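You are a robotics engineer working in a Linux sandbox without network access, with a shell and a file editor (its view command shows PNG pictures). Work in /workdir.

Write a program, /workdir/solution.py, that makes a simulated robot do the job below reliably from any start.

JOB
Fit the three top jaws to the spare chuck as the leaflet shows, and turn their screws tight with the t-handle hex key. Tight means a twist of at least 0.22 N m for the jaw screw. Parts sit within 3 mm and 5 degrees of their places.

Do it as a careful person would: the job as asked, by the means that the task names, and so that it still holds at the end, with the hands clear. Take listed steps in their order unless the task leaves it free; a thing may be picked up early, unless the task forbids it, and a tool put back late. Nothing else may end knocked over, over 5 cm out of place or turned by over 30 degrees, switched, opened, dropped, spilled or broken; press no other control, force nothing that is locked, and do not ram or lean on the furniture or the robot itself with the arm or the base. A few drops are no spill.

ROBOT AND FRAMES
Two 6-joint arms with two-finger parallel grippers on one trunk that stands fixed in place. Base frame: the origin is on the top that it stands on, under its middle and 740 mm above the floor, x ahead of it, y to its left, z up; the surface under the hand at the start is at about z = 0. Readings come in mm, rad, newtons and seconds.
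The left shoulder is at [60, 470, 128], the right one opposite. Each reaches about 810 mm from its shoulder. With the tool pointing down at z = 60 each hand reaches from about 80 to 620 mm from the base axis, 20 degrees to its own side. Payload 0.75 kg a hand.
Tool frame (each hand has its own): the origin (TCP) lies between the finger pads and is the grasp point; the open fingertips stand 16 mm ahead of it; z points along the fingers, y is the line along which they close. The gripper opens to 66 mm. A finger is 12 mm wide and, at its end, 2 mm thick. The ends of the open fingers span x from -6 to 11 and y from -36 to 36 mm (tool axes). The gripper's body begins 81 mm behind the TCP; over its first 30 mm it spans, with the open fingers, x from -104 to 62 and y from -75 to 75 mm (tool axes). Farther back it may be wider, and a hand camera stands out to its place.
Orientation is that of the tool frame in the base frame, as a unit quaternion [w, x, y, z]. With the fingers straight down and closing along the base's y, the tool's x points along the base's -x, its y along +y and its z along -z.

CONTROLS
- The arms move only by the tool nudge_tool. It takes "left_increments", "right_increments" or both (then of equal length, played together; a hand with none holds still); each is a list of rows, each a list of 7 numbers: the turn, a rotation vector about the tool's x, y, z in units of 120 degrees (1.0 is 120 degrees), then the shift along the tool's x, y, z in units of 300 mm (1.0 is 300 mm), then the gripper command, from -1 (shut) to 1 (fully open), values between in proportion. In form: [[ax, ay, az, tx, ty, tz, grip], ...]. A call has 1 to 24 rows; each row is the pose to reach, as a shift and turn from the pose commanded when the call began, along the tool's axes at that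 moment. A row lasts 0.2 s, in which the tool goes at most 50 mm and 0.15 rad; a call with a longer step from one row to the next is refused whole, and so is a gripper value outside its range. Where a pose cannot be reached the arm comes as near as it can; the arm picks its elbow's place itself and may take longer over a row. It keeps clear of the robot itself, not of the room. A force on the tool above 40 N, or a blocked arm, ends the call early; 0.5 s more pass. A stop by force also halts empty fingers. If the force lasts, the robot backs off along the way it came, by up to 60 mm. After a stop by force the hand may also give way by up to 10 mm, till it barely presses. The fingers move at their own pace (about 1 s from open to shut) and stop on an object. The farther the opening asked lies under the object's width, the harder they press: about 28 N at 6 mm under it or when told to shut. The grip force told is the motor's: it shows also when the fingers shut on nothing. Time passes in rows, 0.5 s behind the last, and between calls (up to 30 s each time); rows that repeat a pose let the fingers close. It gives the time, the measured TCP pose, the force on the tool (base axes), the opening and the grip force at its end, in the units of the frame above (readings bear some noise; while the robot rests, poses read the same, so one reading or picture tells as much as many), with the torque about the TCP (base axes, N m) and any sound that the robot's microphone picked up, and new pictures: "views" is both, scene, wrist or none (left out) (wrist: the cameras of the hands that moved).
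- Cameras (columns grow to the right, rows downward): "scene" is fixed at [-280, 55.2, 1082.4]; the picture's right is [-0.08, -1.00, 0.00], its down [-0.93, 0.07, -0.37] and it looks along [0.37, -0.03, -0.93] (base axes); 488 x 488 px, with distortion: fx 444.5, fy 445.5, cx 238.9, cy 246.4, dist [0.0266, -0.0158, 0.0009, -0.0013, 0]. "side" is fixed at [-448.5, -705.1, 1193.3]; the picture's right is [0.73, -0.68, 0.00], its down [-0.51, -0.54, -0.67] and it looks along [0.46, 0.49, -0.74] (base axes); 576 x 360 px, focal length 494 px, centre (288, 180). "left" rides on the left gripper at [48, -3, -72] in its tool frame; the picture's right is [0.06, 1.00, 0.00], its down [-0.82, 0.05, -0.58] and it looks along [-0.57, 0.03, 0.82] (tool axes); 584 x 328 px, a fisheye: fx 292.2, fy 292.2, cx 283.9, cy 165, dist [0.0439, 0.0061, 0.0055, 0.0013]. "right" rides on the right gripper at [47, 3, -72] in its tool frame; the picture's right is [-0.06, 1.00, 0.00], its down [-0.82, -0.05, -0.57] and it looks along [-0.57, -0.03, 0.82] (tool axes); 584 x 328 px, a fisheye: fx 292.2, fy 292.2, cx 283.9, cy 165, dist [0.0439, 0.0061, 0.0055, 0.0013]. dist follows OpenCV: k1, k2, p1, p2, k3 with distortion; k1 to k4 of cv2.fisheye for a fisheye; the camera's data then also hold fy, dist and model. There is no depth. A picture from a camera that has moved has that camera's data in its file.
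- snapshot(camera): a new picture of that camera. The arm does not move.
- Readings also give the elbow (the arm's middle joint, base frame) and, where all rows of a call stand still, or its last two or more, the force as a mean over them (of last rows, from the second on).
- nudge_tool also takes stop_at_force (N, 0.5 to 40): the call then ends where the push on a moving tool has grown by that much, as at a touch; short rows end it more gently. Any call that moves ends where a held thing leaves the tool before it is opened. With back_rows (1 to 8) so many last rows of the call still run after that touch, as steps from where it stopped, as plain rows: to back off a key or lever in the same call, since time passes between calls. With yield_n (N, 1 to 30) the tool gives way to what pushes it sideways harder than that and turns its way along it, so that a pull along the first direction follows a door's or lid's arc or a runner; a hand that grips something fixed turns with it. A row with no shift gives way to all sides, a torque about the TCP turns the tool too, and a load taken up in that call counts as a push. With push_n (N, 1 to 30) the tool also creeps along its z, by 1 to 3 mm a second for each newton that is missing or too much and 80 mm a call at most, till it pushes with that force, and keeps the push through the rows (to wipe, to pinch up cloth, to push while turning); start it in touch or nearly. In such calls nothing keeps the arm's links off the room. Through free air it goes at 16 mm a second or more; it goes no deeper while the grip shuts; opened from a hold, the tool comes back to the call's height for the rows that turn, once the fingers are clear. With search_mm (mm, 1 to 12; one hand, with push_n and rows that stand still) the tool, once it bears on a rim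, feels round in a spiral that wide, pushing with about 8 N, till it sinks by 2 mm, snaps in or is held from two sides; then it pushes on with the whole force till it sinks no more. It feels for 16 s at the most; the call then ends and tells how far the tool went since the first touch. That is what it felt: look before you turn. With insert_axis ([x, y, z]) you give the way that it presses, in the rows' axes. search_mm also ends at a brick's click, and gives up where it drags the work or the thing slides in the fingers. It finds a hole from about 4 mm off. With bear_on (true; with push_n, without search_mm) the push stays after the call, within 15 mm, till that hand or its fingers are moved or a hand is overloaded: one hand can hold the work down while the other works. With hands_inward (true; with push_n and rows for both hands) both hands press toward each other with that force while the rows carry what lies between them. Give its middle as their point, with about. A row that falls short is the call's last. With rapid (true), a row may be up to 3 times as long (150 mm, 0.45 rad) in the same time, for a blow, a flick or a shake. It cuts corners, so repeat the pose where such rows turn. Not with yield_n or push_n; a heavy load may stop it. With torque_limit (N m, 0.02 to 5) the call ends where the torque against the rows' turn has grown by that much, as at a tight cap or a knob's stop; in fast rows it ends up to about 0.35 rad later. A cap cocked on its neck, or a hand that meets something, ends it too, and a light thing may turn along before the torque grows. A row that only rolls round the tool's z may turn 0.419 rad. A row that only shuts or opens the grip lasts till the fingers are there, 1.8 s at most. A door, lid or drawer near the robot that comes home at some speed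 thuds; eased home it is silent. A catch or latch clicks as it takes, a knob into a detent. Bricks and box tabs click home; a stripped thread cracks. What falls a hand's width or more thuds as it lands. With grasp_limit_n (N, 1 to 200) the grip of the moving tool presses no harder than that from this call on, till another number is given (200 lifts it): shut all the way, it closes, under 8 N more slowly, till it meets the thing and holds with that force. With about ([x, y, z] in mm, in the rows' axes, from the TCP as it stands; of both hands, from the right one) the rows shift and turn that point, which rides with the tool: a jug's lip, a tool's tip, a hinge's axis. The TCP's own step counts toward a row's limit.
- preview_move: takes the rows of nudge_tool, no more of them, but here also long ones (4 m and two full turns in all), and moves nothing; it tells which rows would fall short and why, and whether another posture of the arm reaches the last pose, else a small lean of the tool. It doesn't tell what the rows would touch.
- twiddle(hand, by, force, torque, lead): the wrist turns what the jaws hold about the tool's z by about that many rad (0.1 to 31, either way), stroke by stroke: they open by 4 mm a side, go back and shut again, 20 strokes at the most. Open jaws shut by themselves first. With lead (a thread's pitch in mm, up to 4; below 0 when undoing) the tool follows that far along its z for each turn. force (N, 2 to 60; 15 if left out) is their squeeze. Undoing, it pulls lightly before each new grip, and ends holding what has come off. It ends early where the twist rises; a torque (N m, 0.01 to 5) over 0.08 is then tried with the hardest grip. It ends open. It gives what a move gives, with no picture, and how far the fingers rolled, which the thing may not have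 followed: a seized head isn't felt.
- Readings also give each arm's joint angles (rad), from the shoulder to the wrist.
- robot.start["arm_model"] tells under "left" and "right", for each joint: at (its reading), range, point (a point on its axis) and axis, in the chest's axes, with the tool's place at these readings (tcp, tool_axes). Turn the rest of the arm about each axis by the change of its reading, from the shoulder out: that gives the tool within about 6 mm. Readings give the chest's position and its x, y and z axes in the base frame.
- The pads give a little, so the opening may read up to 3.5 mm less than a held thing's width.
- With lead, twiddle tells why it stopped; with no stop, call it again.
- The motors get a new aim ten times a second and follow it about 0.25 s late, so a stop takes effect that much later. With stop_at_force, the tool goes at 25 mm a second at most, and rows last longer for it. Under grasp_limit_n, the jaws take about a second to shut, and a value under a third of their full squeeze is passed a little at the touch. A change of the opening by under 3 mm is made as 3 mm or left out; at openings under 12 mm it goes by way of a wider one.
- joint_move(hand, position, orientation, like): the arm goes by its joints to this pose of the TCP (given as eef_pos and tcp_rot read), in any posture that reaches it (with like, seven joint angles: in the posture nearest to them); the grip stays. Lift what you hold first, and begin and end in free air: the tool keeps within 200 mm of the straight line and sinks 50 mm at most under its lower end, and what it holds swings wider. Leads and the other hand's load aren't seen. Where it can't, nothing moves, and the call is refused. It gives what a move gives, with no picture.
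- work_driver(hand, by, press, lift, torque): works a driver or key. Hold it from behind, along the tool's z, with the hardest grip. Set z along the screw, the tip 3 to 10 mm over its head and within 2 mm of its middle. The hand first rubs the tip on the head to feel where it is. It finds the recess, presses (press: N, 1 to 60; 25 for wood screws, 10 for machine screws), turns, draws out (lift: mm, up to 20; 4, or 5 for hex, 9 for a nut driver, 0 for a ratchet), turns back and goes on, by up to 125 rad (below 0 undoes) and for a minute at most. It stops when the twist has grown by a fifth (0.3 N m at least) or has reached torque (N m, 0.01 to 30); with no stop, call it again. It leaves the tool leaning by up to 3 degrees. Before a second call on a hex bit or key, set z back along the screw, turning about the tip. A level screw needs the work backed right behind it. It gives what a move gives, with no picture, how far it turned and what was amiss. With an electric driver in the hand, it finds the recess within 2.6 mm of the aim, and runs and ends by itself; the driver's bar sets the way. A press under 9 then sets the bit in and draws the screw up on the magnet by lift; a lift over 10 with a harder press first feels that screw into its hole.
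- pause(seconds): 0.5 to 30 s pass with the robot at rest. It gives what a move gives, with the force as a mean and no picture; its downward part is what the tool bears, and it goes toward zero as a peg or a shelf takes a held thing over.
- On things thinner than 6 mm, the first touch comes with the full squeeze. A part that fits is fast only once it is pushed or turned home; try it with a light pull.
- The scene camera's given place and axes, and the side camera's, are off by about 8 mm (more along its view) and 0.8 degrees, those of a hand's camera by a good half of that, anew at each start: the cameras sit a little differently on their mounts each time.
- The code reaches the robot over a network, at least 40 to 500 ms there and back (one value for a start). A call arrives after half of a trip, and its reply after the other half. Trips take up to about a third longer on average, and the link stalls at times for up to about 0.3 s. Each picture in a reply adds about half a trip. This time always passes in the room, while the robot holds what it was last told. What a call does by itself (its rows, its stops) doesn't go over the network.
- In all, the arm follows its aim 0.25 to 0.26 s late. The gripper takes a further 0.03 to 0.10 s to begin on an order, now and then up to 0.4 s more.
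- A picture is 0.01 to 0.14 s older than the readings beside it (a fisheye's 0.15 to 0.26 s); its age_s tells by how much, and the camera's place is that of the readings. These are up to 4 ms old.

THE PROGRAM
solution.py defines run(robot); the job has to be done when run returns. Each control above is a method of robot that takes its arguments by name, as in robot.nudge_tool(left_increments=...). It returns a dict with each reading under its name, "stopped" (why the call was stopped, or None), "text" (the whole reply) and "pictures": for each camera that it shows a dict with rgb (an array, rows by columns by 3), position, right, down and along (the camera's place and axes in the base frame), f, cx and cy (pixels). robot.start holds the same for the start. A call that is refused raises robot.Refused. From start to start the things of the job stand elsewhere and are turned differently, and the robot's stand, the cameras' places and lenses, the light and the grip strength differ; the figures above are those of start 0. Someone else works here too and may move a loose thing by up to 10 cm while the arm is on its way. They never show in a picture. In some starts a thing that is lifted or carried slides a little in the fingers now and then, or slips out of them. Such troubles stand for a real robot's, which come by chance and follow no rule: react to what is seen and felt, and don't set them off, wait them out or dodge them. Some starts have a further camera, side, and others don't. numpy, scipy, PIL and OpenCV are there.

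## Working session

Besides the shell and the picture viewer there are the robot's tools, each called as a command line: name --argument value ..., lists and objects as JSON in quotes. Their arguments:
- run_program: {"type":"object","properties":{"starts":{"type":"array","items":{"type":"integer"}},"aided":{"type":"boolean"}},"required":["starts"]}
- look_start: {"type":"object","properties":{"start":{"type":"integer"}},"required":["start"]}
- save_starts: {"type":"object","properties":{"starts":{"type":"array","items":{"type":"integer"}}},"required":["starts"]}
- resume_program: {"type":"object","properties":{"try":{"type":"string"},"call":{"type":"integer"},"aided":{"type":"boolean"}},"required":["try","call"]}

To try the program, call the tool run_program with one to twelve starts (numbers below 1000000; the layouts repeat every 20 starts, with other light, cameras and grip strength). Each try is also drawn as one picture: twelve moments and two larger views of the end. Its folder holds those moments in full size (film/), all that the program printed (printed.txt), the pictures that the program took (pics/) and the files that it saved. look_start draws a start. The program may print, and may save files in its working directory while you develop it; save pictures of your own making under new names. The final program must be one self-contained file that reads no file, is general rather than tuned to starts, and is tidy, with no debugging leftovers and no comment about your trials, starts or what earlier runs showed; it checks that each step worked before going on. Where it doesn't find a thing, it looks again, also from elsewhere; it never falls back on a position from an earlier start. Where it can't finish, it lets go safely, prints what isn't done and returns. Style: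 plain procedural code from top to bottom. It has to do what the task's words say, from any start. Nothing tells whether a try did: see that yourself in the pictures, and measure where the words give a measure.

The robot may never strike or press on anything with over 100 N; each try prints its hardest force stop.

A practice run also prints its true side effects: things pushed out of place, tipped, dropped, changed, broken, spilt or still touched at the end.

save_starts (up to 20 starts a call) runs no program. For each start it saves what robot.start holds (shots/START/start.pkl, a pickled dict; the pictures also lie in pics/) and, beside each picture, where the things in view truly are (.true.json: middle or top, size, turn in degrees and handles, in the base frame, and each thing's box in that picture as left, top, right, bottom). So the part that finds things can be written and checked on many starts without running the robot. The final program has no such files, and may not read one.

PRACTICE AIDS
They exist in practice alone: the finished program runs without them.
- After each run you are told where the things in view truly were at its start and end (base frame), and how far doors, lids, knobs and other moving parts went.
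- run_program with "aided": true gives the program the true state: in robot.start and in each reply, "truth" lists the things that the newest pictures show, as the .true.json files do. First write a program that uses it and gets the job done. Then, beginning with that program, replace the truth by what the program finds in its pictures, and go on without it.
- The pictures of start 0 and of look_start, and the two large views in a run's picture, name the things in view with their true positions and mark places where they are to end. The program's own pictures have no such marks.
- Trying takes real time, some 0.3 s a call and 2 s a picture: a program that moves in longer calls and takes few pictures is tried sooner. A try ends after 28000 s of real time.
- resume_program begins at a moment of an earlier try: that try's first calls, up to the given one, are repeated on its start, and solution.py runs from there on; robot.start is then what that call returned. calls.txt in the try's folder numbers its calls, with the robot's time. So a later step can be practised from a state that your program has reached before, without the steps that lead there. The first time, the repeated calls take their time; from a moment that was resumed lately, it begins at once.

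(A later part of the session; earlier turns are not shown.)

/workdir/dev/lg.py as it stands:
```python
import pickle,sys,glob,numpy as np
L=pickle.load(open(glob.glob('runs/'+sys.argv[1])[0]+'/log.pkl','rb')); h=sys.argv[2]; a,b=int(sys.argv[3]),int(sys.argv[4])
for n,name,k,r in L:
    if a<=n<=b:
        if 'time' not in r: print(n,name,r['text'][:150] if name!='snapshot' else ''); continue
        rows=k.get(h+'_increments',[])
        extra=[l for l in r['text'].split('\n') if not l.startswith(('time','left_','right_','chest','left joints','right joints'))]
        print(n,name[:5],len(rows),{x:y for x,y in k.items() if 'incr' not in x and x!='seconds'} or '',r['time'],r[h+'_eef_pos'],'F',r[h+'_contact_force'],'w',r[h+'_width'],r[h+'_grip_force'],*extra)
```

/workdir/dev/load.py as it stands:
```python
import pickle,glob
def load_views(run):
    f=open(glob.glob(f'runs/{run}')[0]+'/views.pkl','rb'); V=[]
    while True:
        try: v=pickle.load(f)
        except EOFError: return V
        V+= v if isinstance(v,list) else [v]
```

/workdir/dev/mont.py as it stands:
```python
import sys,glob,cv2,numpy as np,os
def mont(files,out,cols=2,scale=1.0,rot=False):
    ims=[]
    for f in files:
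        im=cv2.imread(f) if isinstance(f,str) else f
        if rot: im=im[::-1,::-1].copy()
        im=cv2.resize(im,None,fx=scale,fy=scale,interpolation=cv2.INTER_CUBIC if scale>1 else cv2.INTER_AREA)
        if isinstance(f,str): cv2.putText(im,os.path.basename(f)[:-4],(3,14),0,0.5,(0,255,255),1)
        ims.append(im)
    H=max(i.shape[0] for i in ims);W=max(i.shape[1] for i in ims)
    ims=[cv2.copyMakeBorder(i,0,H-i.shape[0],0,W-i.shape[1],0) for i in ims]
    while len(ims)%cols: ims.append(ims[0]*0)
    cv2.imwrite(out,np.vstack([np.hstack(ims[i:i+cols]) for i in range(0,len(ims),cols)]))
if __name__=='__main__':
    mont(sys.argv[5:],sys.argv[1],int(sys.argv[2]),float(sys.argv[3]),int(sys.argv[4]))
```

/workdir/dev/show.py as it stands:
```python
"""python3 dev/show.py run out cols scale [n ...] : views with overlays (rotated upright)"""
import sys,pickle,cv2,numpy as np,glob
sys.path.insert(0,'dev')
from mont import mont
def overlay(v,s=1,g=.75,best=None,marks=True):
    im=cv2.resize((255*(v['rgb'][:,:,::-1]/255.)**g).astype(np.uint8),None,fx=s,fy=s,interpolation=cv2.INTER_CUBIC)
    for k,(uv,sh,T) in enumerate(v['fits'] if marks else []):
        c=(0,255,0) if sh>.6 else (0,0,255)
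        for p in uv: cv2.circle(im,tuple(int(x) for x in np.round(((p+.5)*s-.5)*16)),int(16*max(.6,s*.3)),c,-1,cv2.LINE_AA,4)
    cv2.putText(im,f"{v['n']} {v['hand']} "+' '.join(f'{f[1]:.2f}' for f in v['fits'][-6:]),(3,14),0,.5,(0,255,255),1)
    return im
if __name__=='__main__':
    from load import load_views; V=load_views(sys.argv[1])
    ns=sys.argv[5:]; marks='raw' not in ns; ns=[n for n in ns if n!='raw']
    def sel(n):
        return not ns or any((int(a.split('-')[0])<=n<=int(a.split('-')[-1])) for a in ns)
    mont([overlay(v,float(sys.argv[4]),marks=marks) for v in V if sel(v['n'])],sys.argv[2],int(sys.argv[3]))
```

View /workdir/v/a.png

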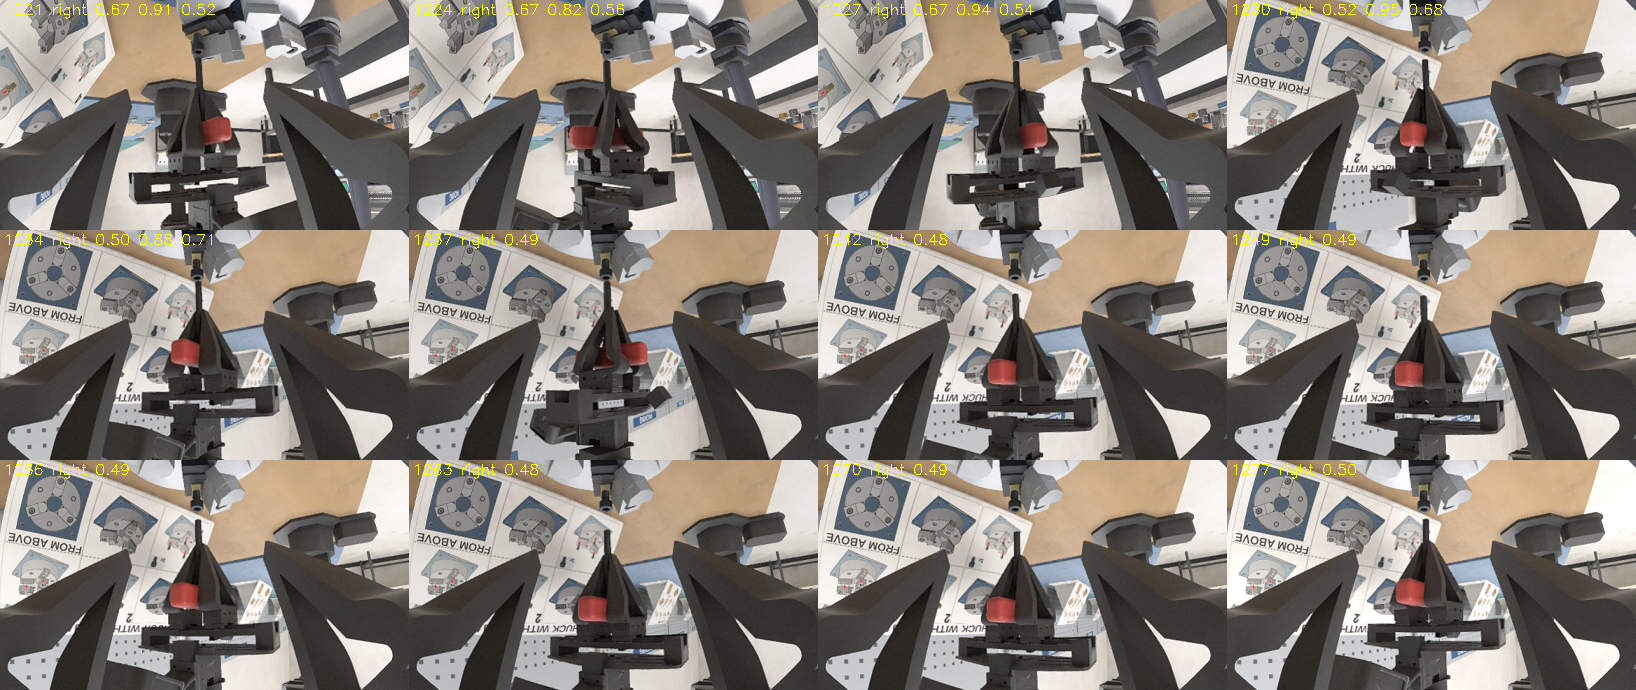

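```bash
cd /workdir && grep -n "checkpoint\|jaw sits\|stands\|jawed\|SLIP\|STOP\|lower\|heading\|jaw pressed" runs/052_start115/dev.txt | cut -c1-170 | sed -n 1,140p
```

```text
4:[48 83s] checkpoint cal
22:[133 195s] checkpoint nut0
39:[192 277s] checkpoint nut1
56:[250 352s] checkpoint nut2
64:[296 398s] lower from (-0.2,-0.4,5.0 yaw 0.3 lean 0.2)
65:[297 400s] lower (1.0,0.8,3.1 yaw 0.1 lean 0.3)
66:[301 404s] lower from (-0.2,0.1,5.5 yaw 0.1 lean 0.1)
67:[302 406s] lower (-1.6,-0.1,3.2 yaw 0.3 lean 0.7)
68:[309 413s] lower from (-0.1,1.3,5.1 yaw -0.1 lean 0.1)
69:[310 415s] lower (-0.2,1.7,3.3 yaw 0.1 lean 0.8)
70:[317 422s] lower from (-1.0,-0.1,4.8 yaw -0.3 lean 0.2)
71:[318 424s] lower (-0.2,0.7,0.4 yaw -0.3 lean 0.5)
72:[320 425s] jaw pressed (-0.3,0.8,0.3 yaw -0.3 lean 0.4)
73:[324 430s] jaw sits 0.81 (-0.5,0.9,0.3 yaw -0.3 lean 0.6)
74:[325 432s] checkpoint jaw0
82:[363 474s] lower from (0.7,-0.2,5.5 yaw 0.2 lean 0.2)
83:[364 476s] lower (0.6,-0.4,-0.1 yaw 0.2 lean 0.2)
84:[366 478s] jaw pressed (0.4,-0.2,0.2 yaw 0.2 lean 0.3)
85:[370 482s] jaw sits 0.66 (-0.2,-0.2,0.5 yaw 0.1 lean 0.4)
86:[371 484s] checkpoint jaw1
94:[410 522s] lower from (-0.1,-0.1,5.4 yaw 0.0 lean 0.1)
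95:[411 524s] lower (-0.7,0.1,0.0 yaw 0.2 lean 0.2)
96:[413 525s] jaw pressed (-0.8,-0.1,0.0 yaw 0.3 lean 0.7)
97:[417 530s] jaw sits 0.72 (-1.8,0.3,-0.7 yaw 0.4 lean 1.7)
98:[418 531s] checkpoint jaw2
104:[465 570s] heading 270
105:[471 579s] jawed 0.85 (155.3,-3.7,77.9 yaw 178.8 lean 0.2)
107:[475 583s] jawed 0.84 (155.5,-4.1,78.0 yaw 178.9 lean 0.3)
109:[481 590s] lower from (-0.1,0.5,15.2 yaw 0.1 lean 0.2)
110:[482 593s] lower (-0.5,0.3,-2.6 yaw 0.0 lean 0.4)
111:[486 597s] jawed 0.85 (155.2,-4.0,77.9 yaw 178.6 lean 0.3)
112:[486 597s] stands 0.8 (-0.5,-0.1,2.3 yaw -0.0 lean 1.2)
113:[486 597s] checkpoint screw0
118:[515 623s] heading 255
119:[521 632s] jawed 0.84 (156.0,-2.1,78.8 yaw -61.4 lean 0.1)
121:[526 637s] jawed 0.84 (155.8,-2.1,78.8 yaw -61.4 lean 0.2)
123:[533 645s] lower from (-1.5,-0.3,15.3 yaw 0.1 lean 0.1)
124:[534 648s] lower (-0.0,0.3,-2.6 yaw 0.0 lean 0.3)
125:[538 652s] jawed 0.88 (155.8,-2.0,78.9 yaw -61.3 lean 0.5)
126:[538 652s] stands 0.77 (-0.1,-0.2,2.4 yaw -0.0 lean 0.3)
127:[538 652s] checkpoint screw1
132:[567 677s] heading 255
133:[573 686s] jawed 0.76 (154.3,-1.6,76.4 yaw 58.5 lean 0.1)
135:[578 691s] jawed 0.7 (154.9,-2.1,77.6 yaw 59.2 lean 0.6)
137:[585 699s] lower from (0.8,-0.1,14.9 yaw 0.2 lean 0.3)
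138:[586 702s] lower (-5.6,-0.3,12.0 yaw -0.2 lean 2.0)
139:[590 706s] lower from (-0.5,0.1,14.7 yaw -0.2 lean 0.0)
140:[591 709s] lower (-5.5,1.3,12.1 yaw -0.2 lean 2.1)
141:[595 714s] lower from (0.7,0.1,15.4 yaw -0.3 lean 0.1)
142:[596 718s] lower (-5.0,1.0,11.7 yaw -0.1 lean 2.2)
143:[601 723s] lower from (-0.7,0.5,14.6 yaw -0.2 lean 0.1)
144:[602 726s] lower (-4.3,1.3,11.4 yaw -0.1 lean 1.9)
145:[608 733s] lower from (-0.7,-0.3,15.2 yaw -0.1 lean 0.1)
146:[609 736s] lower (-5.3,-0.2,11.6 yaw -0.1 lean 2.1)
147:[615 743s] lower from (1.0,-1.0,14.8 yaw 0.2 lean 0.1)
148:[616 746s] lower (-3.4,0.8,11.5 yaw 0.1 lean 2.0)
149:[623 756s] lower from (-1.1,-4.2,29.5 yaw 2.0 lean 2.5)
150:[624 756s] lower (-0.9,-4.5,29.1 yaw 2.3 lean 2.5)
151:[631 766s] lower from (1.0,-4.2,17.3 yaw -0.5 lean 1.0)
152:[632 769s] lower (-3.3,-6.4,22.5 yaw -0.7 lean 2.6)
153:[639 778s] lower from (-3.9,18.6,20.0 yaw -1.7 lean 0.7)
154:[640 782s] lower (-8.5,10.7,25.8 yaw -1.5 lean 3.3)
155:[647 791s] lower from (-5.4,-4.6,19.2 yaw 0.7 lean 1.2)
156:[648 795s] lower (-8.4,-12.4,23.3 yaw 1.2 lean 3.4)
157:[655 804s] lower from (-5.6,-11.2,21.4 yaw 1.9 lean 2.0)
158:[656 808s] lower (-7.9,-9.8,23.0 yaw 0.4 lean 3.8)
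159:[663 817s] lower from (-2.5,-11.8,19.0 yaw 1.7 lean 1.4)
160:[664 821s] lower (-6.1,-8.6,22.2 yaw 0.2 lean 3.1)
161:[671 828s] lower from (-0.4,-6.3,19.4 yaw 0.7 lean 1.0)
162:[672 833s] lower (-3.7,-4.5,22.8 yaw -0.3 lean 3.0)
171:[728 901s] heading 255
172:[737 920s] jawed 0.07 (152.7,1.8,80.4 yaw 59.4 lean 0.1)
174:[740 923s] jawed 0.15 (154.1,-3.3,78.7 yaw 57.7 lean 0.1)
176:[744 927s] lower from (-0.3,-0.1,14.8 yaw 0.0 lean 0.2)
177:[745 930s] lower (-1.2,0.9,-0.7 yaw -0.2 lean 0.1)
178:[749 934s] jawed 0.24 (156.0,-2.1,80.3 yaw 58.3 lean 0.1)
179:[749 934s] stands 0.84 (0.3,-0.2,1.2 yaw 0.0 lean 0.2)
180:[749 934s] checkpoint screw2
274:[956 1280s]   STOP nudge_tool stopped in row 10 (right hand): the torque grew by the amount asked; the commanded pose is now the measured one
279:[976 1301s] checkpoint tight976
343:[1120 1538s]   STOP nudge_tool stopped in row 5 (right hand): the torque grew by the amount asked; the commanded pose is now the measured one
347:[1134 1552s] checkpoint tight1134
```

```bash
cd /workdir && sed -n 128,137p runs/052_start115/dev.txt | cut -c1-200; python3 dev/lg.py 052_start115 right 570 640 | cut -c1-260; python3 dev/show.py 052_start115 v/a.png 3 1 573-640
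```

```text
[549 654s] choose_grip ('(43.3,-196.4,6.1 yaw -150.0 lean 0.0)', 20, -150, 15.6)
[561 671s]   close (-0.1,0.3,-0.1 yaw -0.0 lean 0.0)
[566 677s]   slid [-0.2  0.2 -0.3] 1
[566 677s] pick [(15.3, '(1.1,0.1,38.1 yaw 0.3 lean 160.3)')]
[567 677s] heading 255
[573 686s] jawed 0.76 (154.3,-1.6,76.4 yaw 58.5 lean 0.1)
[573 686s] screw (0.9,-0.0,37.7 yaw 0.5 lean 158.9) (2.2,3.0,47.7 yaw 0.2 lean 1.6)
[578 691s] jawed 0.7 (154.9,-2.1,77.6 yaw 59.2 lean 0.6)
[578 691s] screw (1.0,-0.1,37.9 yaw 0.5 lean 159.2) (-0.4,0.6,29.2 yaw 0.2 lean 0.4)
[585 699s] lower from (0.8,-0.1,14.9 yaw 0.2 lean 0.3)
570 nudge 16  683.8 [188.5, 63.7, 177.5] F [-1.4, -6.2, -1.3] w 15.2 33.2
571 nudge 3  685.0 [188.5, 64.7, 164.3] F [-0.1, 1.4, 2.1] w 15.2 33.5
572 pause 0  686.1 [188.4, 64.4, 163.5] F [0.5, 0.8, 2.1] w 15.2 33.2
573 snapshot 
574 nudge 4  687.8 [185.7, 67.5, 147.2] F [1.5, 6.8, 1.7] w 15.2 32.9
575 nudge 2  688.8 [185.9, 67.1, 146.7] F [1.3, 6.1, -0.4] w 15.2 33.0
576 nudge 2  689.9 [186.0, 66.1, 146.3] F [1.6, 7.3, 0.6] w 15.2 33.2
577 pause 0  691.0 [186.1, 65.9, 146.4] F [1.2, 5.7, 0.9] w 15.2 33.3
578 snapshot 
579 nudge 2  692.3 [186.4, 65.0, 142.0] F [0.7, 1.4, 1.4] w 15.2 33.2
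580 nudge 2  693.4 [184.2, 64.9, 139.8] F [-1.1, -6.2, -1.6] w 15.2 32.8
581 nudge 2  694.5 [184.7, 65.2, 139.4] F [-1.4, -5.5, -0.9] w 15.2 32.7
582 nudge 2  695.5 [186.1, 66.7, 139.8] F [-0.8, -2.2, -0.4] w 15.2 33.1
583 nudge 2  696.5 [185.3, 66.0, 138.2] F [1.2, 2.8, 1.6] w 15.2 33.6
584 nudge 2  697.6 [185.0, 65.6, 139.5] F [-0.8, -3.8, -2.9] w 15.2 32.7
585 nudge 2  698.6 [185.1, 65.4, 139.0] F [1.4, 5.9, -0.7] w 15.2 32.7
586 nudge 13  701.9 [186.2, 70.0, 136.4] F [0.5, 3.5, 16.5] w 15.1 33.2
587 nudge 5  703.5 [184.2, 66.3, 141.6] F [-1.6, -6.2, -1.9] w 15.1 32.9
588 pause 0  704.6 [184.2, 66.5, 141.7] F [-1.1, -4.9, -0.6] w 15.1 33.1
589 snapshot 
590 nudge 4  706.2 [185.5, 65.3, 138.9] F [0.4, 6.4, 0.9] w 15.1 32.9
591 nudge 13  709.4 [187.7, 68.3, 136.5] F [0.3, -1.9, 16.8] w 15.0 33.0
592 nudge 5  711.1 [184.7, 63.4, 138.8] F [-0.7, -5.4, -1.4] w 15.0 32.8
593 pause 0  712.2 [184.6, 64.2, 140.7] F [-0.6, -4.9, -2.4] w 15.0 33.0
594 snapshot 
595 nudge 5  714.0 [184.9, 61.8, 140.2] F [0.5, 6.2, 0.4] w 15.0 32.7
596 nudge 14  717.5 [187.0, 65.4, 136.6] F [-1.1, -2.2, 15.3] w 15.0 32.2
597 nudge 5  719.1 [186.0, 62.1, 142.3] F [-0.1, -0.5, -3.6] w 15.0 33.3
598 pause 0  720.2 [186.0, 62.3, 142.9] F [-0.2, -0.1, -2.8] w 15.0 32.9
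599 snapshot 
600 nudge 3  721.7 [186.2, 63.7, 139.8] F [2.1, 4.6, -1.0] w 15.0 32.3
601 nudge 2  722.8 [185.5, 62.0, 139.4] F [1.2, 6.0, 0.8] w 15.0 33.1
602 nudge 13  726.0 [187.1, 63.9, 136.2] F [-1.0, -2.9, 14.9] w 15.0 32.8
603 nudge 5  727.6 [184.7, 60.5, 142.9] F [0.1, -0.8, -3.2] w 15.0 32.8
604 pause 0  728.8 [184.8, 60.7, 143.6] F [-0.4, 1.2, -2.4] w 15.0 33.4
605 snapshot 
606 nudge 3  730.3 [185.2, 61.1, 140.4] F [2.1, 5.0, 0.1] w 15.0 32.5
607 nudge 2  731.5 [184.9, 60.8, 138.9] F [-0.9, -4.3, 0.4] w 15.0 33.3
608 nudge 2  732.6 [184.9, 61.8, 139.7] F [-0.5, -3.9, -0.8] w 15.0 33.3
609 nudge 14  736.0 [185.6, 64.7, 136.1] F [-0.6, -3.8, 14.5] w 15.0 33.0
610 nudge 5  737.7 [181.8, 62.4, 140.4] F [-0.6, 0.4, -3.5] w 15.0 33.1
611 pause 0  738.9 [182.0, 62.4, 141.2] F [0.6, -0.2, -3.2] w 15.0 32.8
612 snapshot 
613 nudge 5  740.8 [183.8, 57.1, 140.3] F [0.4, 5.7, -1.1] w 15.0 33.3
614 nudge 2  741.8 [183.9, 56.9, 140.4] F [1.0, 5.0, -0.2] w 15.0 33.0
615 nudge 2  742.8 [182.1, 55.9, 139.5] F [1.5, 6.0, -0.3] w 15.0 33.5
616 nudge 13  746.0 [183.9, 58.4, 135.9] F [-0.4, -1.7, 10.3] w 15.0 32.9
617 nudge 5  747.6 [181.3, 56.3, 140.3] F [1.6, -0.9, -3.6] w 15.0 32.9
618 pause 0  748.8 [181.7, 56.6, 141.3] F [1.0, -0.6, -3.4] w 15.0 32.8
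619 snapshot 
620 nudge 5  750.7 [182.6, 48.5, 143.0] F [3.2, 9.3, 2.8] w 15.0 32.9 right hand out of reach, approached as far as the arm can: row 5 (row 5: the arm can't take that pose from this posture; short by 5.0 mm and 0.017 rad)
621 nudge 4  753.0 [181.5, 45.7, 142.1] F [3.1, 7.9, 4.7] w 14.8 33.4
622 nudge 4  754.4 [181.6, 44.1, 140.2] F [4.2, 6.5, 6.6] w 14.8 33.5
623 nudge 3  755.6 [180.9, 43.9, 139.5] F [4.2, 5.8, 6.0] w 14.7 33.6
624 nudge 23  756.5 [181.9, 43.7, 139.3] F [5.4, 5.7, 6.7] w 14.7 33.3 right hand out of reach, approached as far as the arm can: row 1 (row 1: the arm can't take that pose from this posture; short by 4.0 mm and 0.017 rad)
625 nudge 7  758.5 [164.6, 48.8, 136.0] F [2.3, -1.7, 10.6] w 14.8 32.6
626 pause 0  759.6 [164.6, 49.1, 135.7] F [2.2, -0.1, 9.7] w 14.8 32.8
627 snapshot 
628 nudge 4  761.5 [163.2, 51.4, 133.0] F [-1.9, 0.2, 9.8] w 14.8 33.2
629 nudge 4  762.9 [164.9, 50.4, 131.5] F [-3.0, 3.4, 11.6] w 14.8 33.1
630 nudge 3  764.3 [167.2, 48.9, 130.8] F [-3.5, 8.6, 12.5] w 14.8 32.7
631 nudge 3  765.5 [172.3, 46.7, 130.6] F [-3.1, 5.2, 13.3] w 14.8 33.2
632 nudge 16  769.4 [172.5, 48.9, 133.5] F [-8.1, 2.4, 22.7] w 14.8 33.0
633 nudge 6  771.2 [178.9, 43.7, 132.2] F [-1.6, 2.7, 9.0] w 14.8 33.0
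634 pause 0  772.3 [179.4, 43.2, 131.8] F [-0.3, 2.0, 5.8] w 14.7 33.3
635 snapshot 
636 nudge 2  773.6 [179.4, 43.3, 131.9] F [-1.0, 1.6, 8.0] w 14.8 32.8 right hand out of reach, approached as far as the arm can: row 1 (row 1: the arm can't take that pose from this posture; short by 7.0 mm and 0.017 rad)
637 nudge 2  774.7 [182.5, 45.9, 132.3] F [-6.4, -4.7, 14.2] w 14.8 33.2
638 nudge 4  776.1 [196.0, 44.8, 132.3] F [4.3, -0.1, 15.7] w 14.7 32.4
639 nudge 4  777.6 [196.1, 44.8, 132.0] F [6.8, 1.0, 20.5] w 14.7 32.9
640 nudge 21  782.4 [190.9, 48.8, 135.9] F [4.9, -1.0, 30.4] w 14.7 33.4
```

View /workdir/v/a.png

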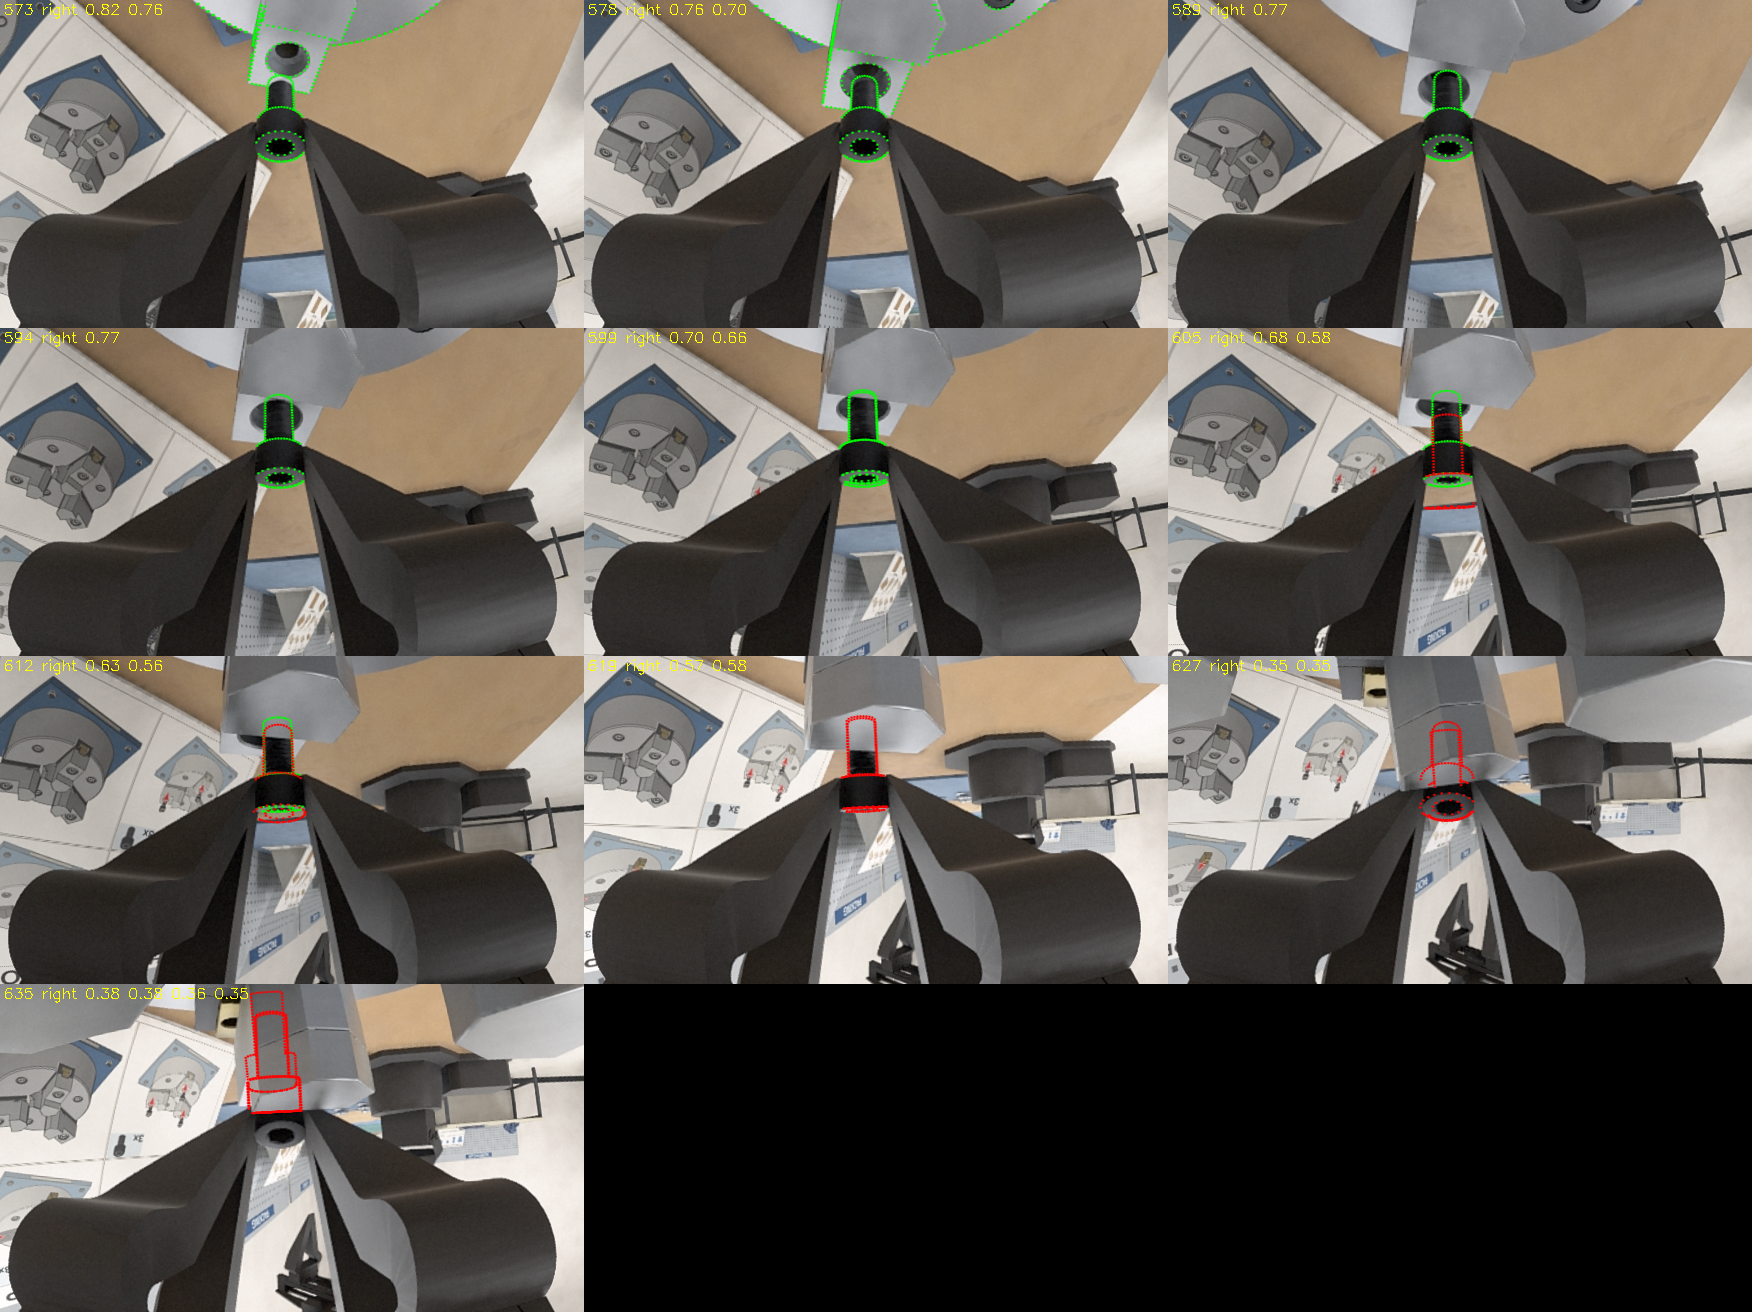

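```bash
cd /workdir && cat src/2_models* && cat src/3_vision* && cat dev/off.py
```

```text
def finger_shape(width):
    """The two fingers in the tool's frame."""
    h = width / 2
    tip = [(8.3, h - 0.1, 13.8), (-1.5, h - 0.1, 13.7), (8.3, h + 2, 13.8), (-1.5, h + 2, 13.7)]
    blade = tip + [(x, h + y, -40) for x in (19, -21.3) for y in (4, 25.2)]
    root = [(x, h + y, z) for x, z in ((20, -30), (29, -41), (29, -66), (-27, -66), (-21, -33)) for y in (3, 27)]
    edges = [line(tip[0], tip[1], 6), line(tip[2], (18.95, h + 25.24, -40), 40)[:30],
             line(tip[1], (-21.27, h + 5.37, -40), 40)[:36]]
    return shape([hull(np.array(p) * [1, side, 1]) for p in (blade, root) for side in (1, -1)], both_sides(edges))


def chuck_shape():
    """Origin: on the axis, level with the tops of the master jaws. One of them lies along +x."""
    w, neck, foot, inner, end, mouth = 15, 6.5, 9.2, 24.1, 53.8, 82.9
    face, lip, floor, bottom = -7.8, -7.3, -15.4, -21.8
    sector = [(20, 15.2), *ring(80.5, 0, 14, first=7.3, last=112.7)[:, :2], (3.2, 24.9)]
    solids = [box(inner, end, -w, w, bottom, 0), box(end, mouth, -w, w, bottom, floor),
              box(36.3, 43.8, -w, w, -1, 2.7), prism(sector, -60, face)]
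    for side in (1, -1):
        solids += [box(end, mouth, side * neck, side * w, lip, 0), box(end, mouth, side * foot, side * w, floor, -7)]
    edges = both_sides([
        line((inner, w, 0), (36.3, w, 0), 4), line((43.8, w, 0), (mouth, w, 0), 18),
        line((36.3, w, 2.7), (43.8, w, 2.7), 3), line((inner, w + 0.1, face), (77, w + 0.1, face), 22),
        line((end, neck, 0), (mouth, neck, 0), 14), line((mouth, neck, 0), (mouth, w, 0), 4),
        line((mouth, w, bottom), (mouth, w, 0), 9), line((mouth, neck, lip), (mouth, neck, 0), 3),
        line((mouth, foot, lip), (mouth, foot, floor), 3)])
    for x, y, z, count in ((inner, w, 0, 10), (end, neck, 0, 6), (mouth, w, bottom, 12), (mouth, foot, floor, 8),
                           (36.3, w, 2.7, 8), (43.8, w, 2.7, 8)):
        edges.append(line((x, -y, z), (x, y, z), count))
    edges += [ring(8.6, face, 24, 30, 51.96), ring(80.55, face, 40, first=13, last=107),
              ring(82.25, face - 2.3, 40, first=13, last=107), ring(23, face, 6, first=43, last=77)]
    chuck = joined(*[placed(shape(solids, edges), turn("z", a)) for a in (0, 120, 240)])
    return shape(chuck["solids"] + [drum(82, -80, -22)], [chuck["edges"]])


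def nut_shape():
    """Origin: the middle of the underside."""
    half, foot, neck, shoulder, top = 15, 8.3, 5.75, 7, 18.3
    edges = [line((-half, y, z), (half, y, z), 14)
             for y, z in ((neck, top), (neck, shoulder), (foot, shoulder), (foot, 0))]
    for x in (-half, half):
        edges += [line((x, neck, shoulder), (x, neck, top), 5), line((x, foot, 0), (x, foot, shoulder), 3),
                  line((x, neck, shoulder), (x, foot, shoulder), 1), line((x, 0, top), (x, neck, top), 4),
                  line((x, 0, 0), (x, foot, 0), 5)]
    solids = [box(-half, half, -foot, foot, 0, shoulder), box(-half, half, -neck, neck, 0, top)]
    return shape(solids, both_sides(edges) + [ring(4.72, top, 20), ring(4.72, 0, 20)])


def jaw_shape():
    """Origin: the middle of the underside. The nose points to -x."""
    nose, corner, step, back, w, tip, low, high = -31.5, -21.6, -5.85, 31.5, 14.9, 4.9, 27.8, 39.8
    plan = [(nose, -tip), (corner, -w), (step, -w), (step, w), (corner, w), (nose, tip)]
    edges = [line(*e) for e in (
        ((nose, tip, high), (corner, w, high), 7), ((corner, w, high), (step, w, high), 8),
        ((step, 0, high), (step, w, high), 6), ((nose, 0, high), (nose, tip, high), 3),
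        ((step, w, low), (back, w, low), 16), ((back, 0, low), (back, w, low), 7),
        ((step, 0, low), (step, w, low), 5), ((step, w, low), (step, w, high), 4),
        ((back, w, 0), (back, w, low), 8), ((corner, w, 0), (corner, w, high), 8),
        ((nose, tip, 0), (nose, tip, high), 8), ((-9, w, 0), (back, w, 0), 8),
        ((nose, tip, 0), (corner, w, 0), 4), ((nose, 0, 0), (nose, tip, 0), 2), ((back, 6.5, 0), (back, w, 0), 3),
        ((-17.9, w, 3.3), (-9, w, 3.3), 4), ((back, 0, 3.3), (back, 6.5, 3.3), 3))]
    solids = [prism(plan, 0, high), box(step - 1, back, -w, w, 0, low)]
    return shape(solids, both_sides(edges) + [ring(9.2, low, 24, 15.1)])


def screw_shapes():
    """The head alone and the whole screw. Origin: the tip."""
    head = shape([drum(7.9, 20, 29.9)], [ring(7.9, 30, 24), ring(4.3, 30, 12)], [cylinder(8, 20, 30)])
    return head, joined(head, shape([drum(4.7, 0, 21)], [], [cylinder(4.8, 0, 20.5)]))


def key_shape():
    """Origin: the tip. The handle lies along x."""
    size, fillet = np.array([41.7, 8.8, 10.9]), np.array([5.6, 5.1, 5.1])
    ball = unit(np.array([p for p in np.ndindex(4, 4, 4) if any(p)], float))
    corners = 2 * np.array(list(np.ndindex(2, 2, 2))) - 1
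    handle = np.vstack([c * (size - fillet + fillet * ball) for c in corners]) + [0, 0, 91]
    core = np.vstack([c * (size - 0.1 - fillet * (1 - np.eye(3))) for c in corners]) + [0, 0, 91]
    return shape([hull(core), drum(3.8, 0, 81)], [], [handle, cylinder(3.9, 0, 81)])


def laid(model, across, angle):
    """The model's pose when it is turned so and lies on the table, with its middle over the origin."""
    T = turn("y", angle) @ turn("z", across)
    points = apply(T, points_of(model))
    return shift(*-(points.min(0) + points.max(0))[:2] / 2, -points[:, 2].min()) @ T


CHUCK, NUT, JAW, KEY = chuck_shape(), nut_shape(), jaw_shape(), key_shape()
KEY_AND_TIP = joined(KEY, shape([], [], [cylinder(3.9, 0, 5)]))
SCREW_HEAD, SCREW = screw_shapes()
MODELS = {"nut": NUT, "jaw": JAW, "screw": SCREW, "key": KEY}
RESTS = {kind: [laid(MODELS[kind], *way) for way in ways] for kind, ways in (
    ("nut", [(0, 0), (90, 102.7), (0, 90), (0, 180)]),
    ("jaw", [(0, 0), (90, 90), (90, -90), (0, 90), (0, -90), (0, 162.2)]),
    ("screw", [(0, 81), (0, 180)]))}
CHUCK_HEIGHT, FACE_HEIGHT, PLATE_HEIGHT, RACK_HEIGHT = 78.3, 70.5, 12, 25.7
NUT_SEAT = shift(68.8, 0, -15.4) @ turn("z", 180)
JAW_SEAT = shift(53.6, 0, 0)
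HOLE = shift(68.7)
SEATS = {"nut": NUT_SEAT, "jaw": JAW_SEAT, "screw": HOLE @ shift(z=2)}
JAWED_CHUCK = joined(CHUCK, *[placed(JAW, turn("z", a) @ JAW_SEAT) for a in (0, 120, 240)])


# ------------------------------------------------------------------ pictures
# A view is a hand camera's picture together with the arm's state when it was taken.

def project(view, P):
    """Pixels of points that are given in the fisheye camera's frame."""
    k = view["dist"]
    r = np.hypot(P[..., 0], P[..., 1]) + 1e-9
    a = np.arctan2(r, P[..., 2])
    b = a * a
    s = a * (1 + b * (k[0] + b * (k[1] + b * (k[2] + b * k[3])))) / r
    return np.stack([view["f"] * P[..., 0] * s + view["cx"], view["fy"] * P[..., 1] * s + view["cy"]], -1)


def rays(view, pixels):
    """Unit rays through the pixels, in the camera's frame."""
    K = np.array([[view["f"], 0, view["cx"]], [0, view["fy"], view["cy"]], [0, 0, 1.0]])
    xy = cv2.fisheye.undistortPoints(np.asarray(pixels, float).reshape(-1, 1, 2), K, np.asarray(view["dist"], float))
    return unit(np.column_stack([xy.reshape(-1, 2), np.ones(len(xy))]))


def sample(image, pixels):
    xy = np.asarray(pixels, np.float32)
    out = cv2.remap(image, xy.reshape(len(xy), -1, 2), None, cv2.INTER_LINEAR, borderMode=cv2.BORDER_REPLICATE)
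    return out.reshape(xy.shape[:-1] + image.shape[2:])


def in_sight(view, P):
    """Which points of the camera's frame show in the picture, clear of the fingers and what they hold."""
    rows, columns = view["rgb"].shape[:2]
    uv = project(view, P)
    ok = (P[:, 2] > 5) & (uv > 3).all(1) & (uv < [columns - 4, rows - 4]).all(1)
    ok[ok] = ~hidden(P[ok], np.zeros(3), view["blocked"], 0.6)
    return ok


def behind(view, things):
    """The view, with what lies behind these (model, pose) pairs left out."""
    solids = [s @ inv(inv(view["camera"]) @ T) for model, T in things for s in model["solids"]]
    return dict(view, blocked=view["blocked"] + solids)


def visible_edges(view, model, T):
    """Point, pixel and normal of the edge samples that show. T: the model in the camera's frame."""
    eye = inv(T)[:3, 3]
    e = np.vstack([model["edges"], *[outline(cloud, eye) for cloud in model["rounds"]]])
    P = apply(T, e[:, :3])
    uv = project(view, P)
    along = project(view, P + 0.2 * e[:, 3:] @ T[:3, :3].T) - uv
    i = np.flatnonzero(in_sight(view, P) & (np.linalg.norm(along, axis=1) * P[:, 2] > 0.05 * view["f"]))
    i = i[~hidden(e[i, :3], eye, model["solids"])]
    return e[i, :3], uv[i], unit(along[i]) @ [[0, 1], [-1, 0]]


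def find_steps(view, uv, normal, reach):
    """The offset along each normal to the likeliest step in colour, and how clear that step is."""
    s = np.arange(-np.ceil(reach) - 1, np.ceil(reach) + 1.1, 0.5)
    tangent = normal @ [[0, 1], [-1, 0]]
    grid = (uv[:, None, None] + s[None, :, None, None] * normal[:, None, None]
            + np.arange(-2, 3)[None, None, :, None] * tangent[:, None, None])
    profile = sample(view["smooth"], grid).mean(2)
    slope = np.linalg.norm(profile[:, 2:] - profile[:, :-2], axis=2)
    left, mid, right = slope[:, :-2], slope[:, 1:-1], slope[:, 2:]
    clear = np.clip(mid / (7 + 0.07 * np.linalg.norm(profile[:, 2:-2], axis=2)), 0, 4)
    score = np.where((mid >= left) & (mid > right), np.sqrt(clear), 0) * np.exp(-(s[2:-2] / reach) ** 2)
    r, k = np.arange(len(uv)), score.argmax(1)
    bend = np.minimum(left[r, k] - 2 * mid[r, k] + right[r, k], -1e-6)
    offset = s[2:-2][k] + 0.25 * np.clip((left[r, k] - right[r, k]) / bend, -1, 1)
    return offset, np.where(score[r, k] > 0, np.clip(clear[r, k] - 0.25, 0, 1), 0)


def crowded(uv, normal):
    """Which samples have another edge running close beside them."""
    d = uv[None] - uv[:, None]
    across = np.abs((d * normal[:, None]).sum(2))
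    near = ((d * d).sum(2) < 36) & (across > 0.7) & (across < 3)
    return (near & (np.abs(normal @ normal.T) > 0.9)).any(1)


def fit(view, model, T, prior, spread, reaches=(5, 4, 3, 2, 2)):
    """Draws the model's edges onto the picture's. Poses are in the camera's frame.

    spread: how far the model may lie from the prior, in degrees and mm of its own axes.
    Gives the pose, the share of the visible edges that were found, and the pose's information matrix.
    """
    pull = np.diag(1 / np.r_[np.radians(spread[:3]), spread[3:]] ** 2)
    nudges = [exp(d) for d in np.eye(6) * 1e-4]
    for reach in reaches:
        P, uv, normal = visible_edges(view, model, T)
        if len(P) < 12:
            return T, 0.0, pull
        offset, clear = find_steps(view, uv, normal, reach)
        weight = clear * np.where(crowded(uv, normal), 0.2, 1)
        target = uv + offset[:, None] * normal
        for _ in range(3):
            now = project(view, apply(T, P))
            error = ((target - now) * normal).sum(1)
            J = np.column_stack([((project(view, apply(T @ d, P)) - now) * normal).sum(1) / 1e-4 for d in nudges])
            w = weight / (1 + (error / (0.3 * reach)) ** 2) ** 2
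            H = J.T @ (w[:, None] * J) + pull
            T = T @ exp(np.linalg.solve(H, J.T @ (w * error) + pull @ log(inv(T) @ prior)))
    return T, float(np.sum(np.minimum(2 * clear, 1) * (np.abs(error) < 1.0)) / (len(P) + 5)), H


def edge_maps(image, border):
    """How clear an edge is at each pixel, for eight directions of its normal."""
    image = cv2.GaussianBlur(image, (0, 0), 0.8)
    gx, gy = cv2.Sobel(image, -1, 1, 0, scale=0.125), cv2.Sobel(image, -1, 0, 1, scale=0.125)
    floor = 4 + 0.03 * np.linalg.norm(image, axis=2)
    xx, xy, yy = (gx * gx).sum(2), (gx * gy).sum(2), (gy * gy).sum(2)
    total = xx + yy + 1e-6
    maps = []
    for a in np.arange(8) * np.pi / 8:
        c, s = np.cos(a), np.sin(a)
        part = ((xx * c * c + 2 * xy * c * s + yy * s * s) / total) ** 3
        maps.append(cv2.GaussianBlur((part * total / (total + floor ** 2)).astype(np.float32), (0, 0), 1.0))
    return np.pad(maps, ((0, 0), (border, border), (border, border)))


def direction_index(normal):
    return np.round(np.arctan2(normal[:, 1], normal[:, 0]) * 8 / np.pi).astype(int) % 8


def slide(view, model, poses, pixels):
    """Of the poses, each slid over the picture by up to so many pixels, the ones that lie best on edges."""
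    if "maps" not in view:
        view["maps"] = edge_maps(view["smooth"], 64)
    found = []
    for T in poses:
        P, uv, normal = visible_edges(view, model, T)
        if len(P) < 12:
            continue
        total = sum(view["maps"][d, v - pixels:v + pixels + 1, u - pixels:u + pixels + 1]
                    for d, (u, v) in zip(direction_index(normal), np.round(uv).astype(int) + 64)) / (len(P) + 10)
        v, u = np.unravel_index(total.argmax(), total.shape)
        a, b = rays(view, [uv.mean(0), uv.mean(0) + [u - pixels, v - pixels]])
        distance = np.linalg.norm(apply(T, P).mean(0))
        found.append((total[v, u], frame(p=(b - a) * distance) @ T))
    return [T for _, T in sorted(found, key=lambda item: -item[0])[:2]]


def locate(view, model, guess, spread, pixels=0, variants=(np.eye(4),)):
    """Finds a model near a guess of its pose in the base frame. Gives what fit gives, in the base frame."""
    prior = inv(view["camera"]) @ guess
    starts = [prior @ V for V in variants]
    if pixels:
        starts = slide(view, model, starts, pixels)
    fits = [fit(view, model, T, prior @ turn("z", yaw_of(inv(prior) @ T) if spread[2] > 45 else 0), spread)
            for T in starts or [prior]]
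    T, share, H = max(fits, key=lambda item: item[1])
    return view["camera"] @ T, share, H


def find_rings(view, z, radius, count, cell=1.0):
    """The places on the level z that look most like a circle of this radius."""
    eye = view["camera"][:3, 3]
    reach = 1.5 * (eye[2] - z)
    cell = max(cell, reach / 300)
    x, y = np.meshgrid(np.arange(-reach, reach, cell) + eye[0], np.arange(-reach, reach, cell) + eye[1])
    P = apply(inv(view["camera"]), np.stack([x, y, np.full_like(x, z)], -1))
    coarse = P[::3, ::3]
    seen = in_sight(view, coarse.reshape(-1, 3)).reshape(coarse.shape[:2]).astype(np.uint8)
    seen = cv2.resize(cv2.erode(seen, np.ones((3, 3))), x.shape[::-1], interpolation=cv2.INTER_NEAREST)
    border = int(radius / cell) + 2
    maps = edge_maps(sample(view["smooth"], project(view, P)), border) * np.pad(seen, border)
    points = ring(radius / cell, 0, 32)[:, :2]
    total = sum(maps[d, v:v + len(x), u:u + len(x)]
                for d, (u, v) in zip(direction_index(points), np.round(points).astype(int) + border)) / 32
    total = total.astype(np.float32)
    peaks = np.argwhere((total == cv2.dilate(total, np.ones((2 * border + 1,) * 2))) & (total > 0.1))
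    return [np.array([x[v, u], y[v, u], z]) for v, u in sorted(peaks, key=lambda p: -total[p[0], p[1]])[:count]]


def colours(view, T, points):
    """The colours at points of a thing whose pose is T."""
    return sample(view["smooth"], project(view, apply(inv(view["camera"]) @ T, points))) + 1


import pickle,sys,json,glob,time,numpy as np
exec(''.join(open(f).read() for f in sorted(glob.glob('src/[1-9]*.py'))))
np.set_printoptions(precision=2,suppress=True,linewidth=200)
sys.path.insert(0,'dev')
from mont import mont
from load import load_views
def views(run,a=0,b=99999):
    V=[v for v in load_views(run) if a<=v['n']<=b]
    for v in V: v['smooth']=cv2.GaussianBlur(v['rgb'].astype(np.float32),(0,0),.6)
    return V
def ck(run,name): return pickle.load(open(f'runs/{run}/ck_{name}.pkl','rb'))
def truth(run):
    s=int(run.split('start')[1])%20; out={}
    for f in glob.glob(f'shots/{s}/pics/*.true.json'):
        for t in json.load(open(f))['things']: out[t['name'],tuple(t['centre'])]=t
    return list(out.values())
def P(T): return f"({T[0,3]:.1f},{T[1,3]:.1f},{T[2,3]:.1f} yaw {yaw_of(T):.1f} lean {lean_of(T):.1f})"
def draw(v,items,s=2,g=.7,crop=None):
    im=cv2.resize((255*(v['rgb'][:,:,::-1]/255.)**g).astype(np.uint8),None,fx=s,fy=s,interpolation=cv2.INTER_CUBIC)
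    for k,(m,T) in enumerate(items):
        for p in visible_edges(v,m,inv(v['camera'])@T)[1]: cv2.circle(im,tuple(int(x) for x in np.round(((p+.5)*s-.5)*16)),int(16*max(.7,s*.28)),[(0,255,0),(0,0,255),(255,0,255),(255,255,0)][k%4],-1,cv2.LINE_AA,4)
    if crop is not None:
        u,w=np.array(crop[:2])*s; r=int(crop[2]*s); im=np.pad(im,((r,r),(r,r),(0,0)))[int(w):int(w)+2*r,int(u):int(u)+2*r]
    return np.ascontiguousarray(im)
def rect(v,T,ax,rng,s=6,g=.6):
    u,w=np.meshgrid(np.arange(rng[0],rng[1],1/s),np.arange(rng[3],rng[2],-1/s))
    uv=project(v,apply(inv(v['camera'])@T,np.stack(np.broadcast_arrays(*ax(u,w)),-1)))
    im=cv2.remap(v['rgb'][:,:,::-1].copy(),uv.astype(np.float32),None,cv2.INTER_CUBIC)
    im=(255*(im/255.)**g).astype(np.uint8)
    for x in range(-200,200,5):
        X=int((x-rng[0])*s); Y=int((rng[3]-x)*s); l=12 if x%10==0 else 6
        cv2.line(im,(X,0),(X,l),(255,0,0),1); cv2.line(im,(0,Y),(l,Y),(255,0,0),1)
        if x%10==0: cv2.putText(im,str(x),(X-8,25),0,.4,(255,0,0),1); cv2.putText(im,str(x),(14,Y+4),0,.4,(255,0,0),1)
    return im
def joint(fn,d,free,items,reaches=(4,3,3,2,2,2,1.5),sig=2.0):
    """items: [view, T in camera frame]"""
    d=dict(d); d0=dict(d)
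    for reach in reaches:
        m=fn(d); dm=[]
        for k in free:
            e=dict(d); e[k]+=1e-3; dm.append((fn(e)['edges'][:,:3]-m['edges'][:,:3])/1e-3)
        n=len(free); A=np.eye(n)/sig**2; b=np.array([(d0[k]-d[k])/sig**2 for k in free]); keep=[];res=[]
        for v,T in items:
            i,uv,nr=visible_edges(v,m,T)
            if len(i)<12: keep.append(None); continue
            off,cl=find_steps(v,uv,nr,reach); w=cl*np.where(crowded(uv,nr),.2,1)/(1+(off/(.35*reach))**2)**2
            Q=m['edges'][i,:3]
            J=np.column_stack([((project(v,apply(T@exp(x),Q))-uv)*nr).sum(1)/1e-4 for x in np.eye(6)*1e-4])
            K=np.column_stack([((project(v,apply(T,Q+x[i]*1e-3))-uv)*nr).sum(1)/1e-3 for x in dm])
            Hp=J.T@(w[:,None]*J)+np.diag([100,100,100,.003,.003,.003]); Hpk=J.T@(w[:,None]*K); g=J.T@(w*off)
            Hi=np.linalg.inv(Hp)
            A+=K.T@(w[:,None]*K)-Hpk.T@Hi@Hpk; b+=K.T@(w*off)-Hpk.T@Hi@g
            keep.append((Hi,Hpk,g)); res.append(np.mean(np.minimum(2*cl,1)*(np.abs(off)<.7)))
        x=np.linalg.solve(A,b)
        for k,val in zip(free,x): d[k]+=val
        for it,kp in zip(items,keep):
            if kp: it[1]=it[1]@exp(kp[0]@(kp[2]-kp[1]@x))
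    s=np.sqrt(np.diag(np.linalg.inv(A)))*.4
    print(' '.join(f'{k}={d[k]:.2f}({e:.2f})' for k,e in zip(free,s))); print('shares',np.round(res,2))
    return d
```

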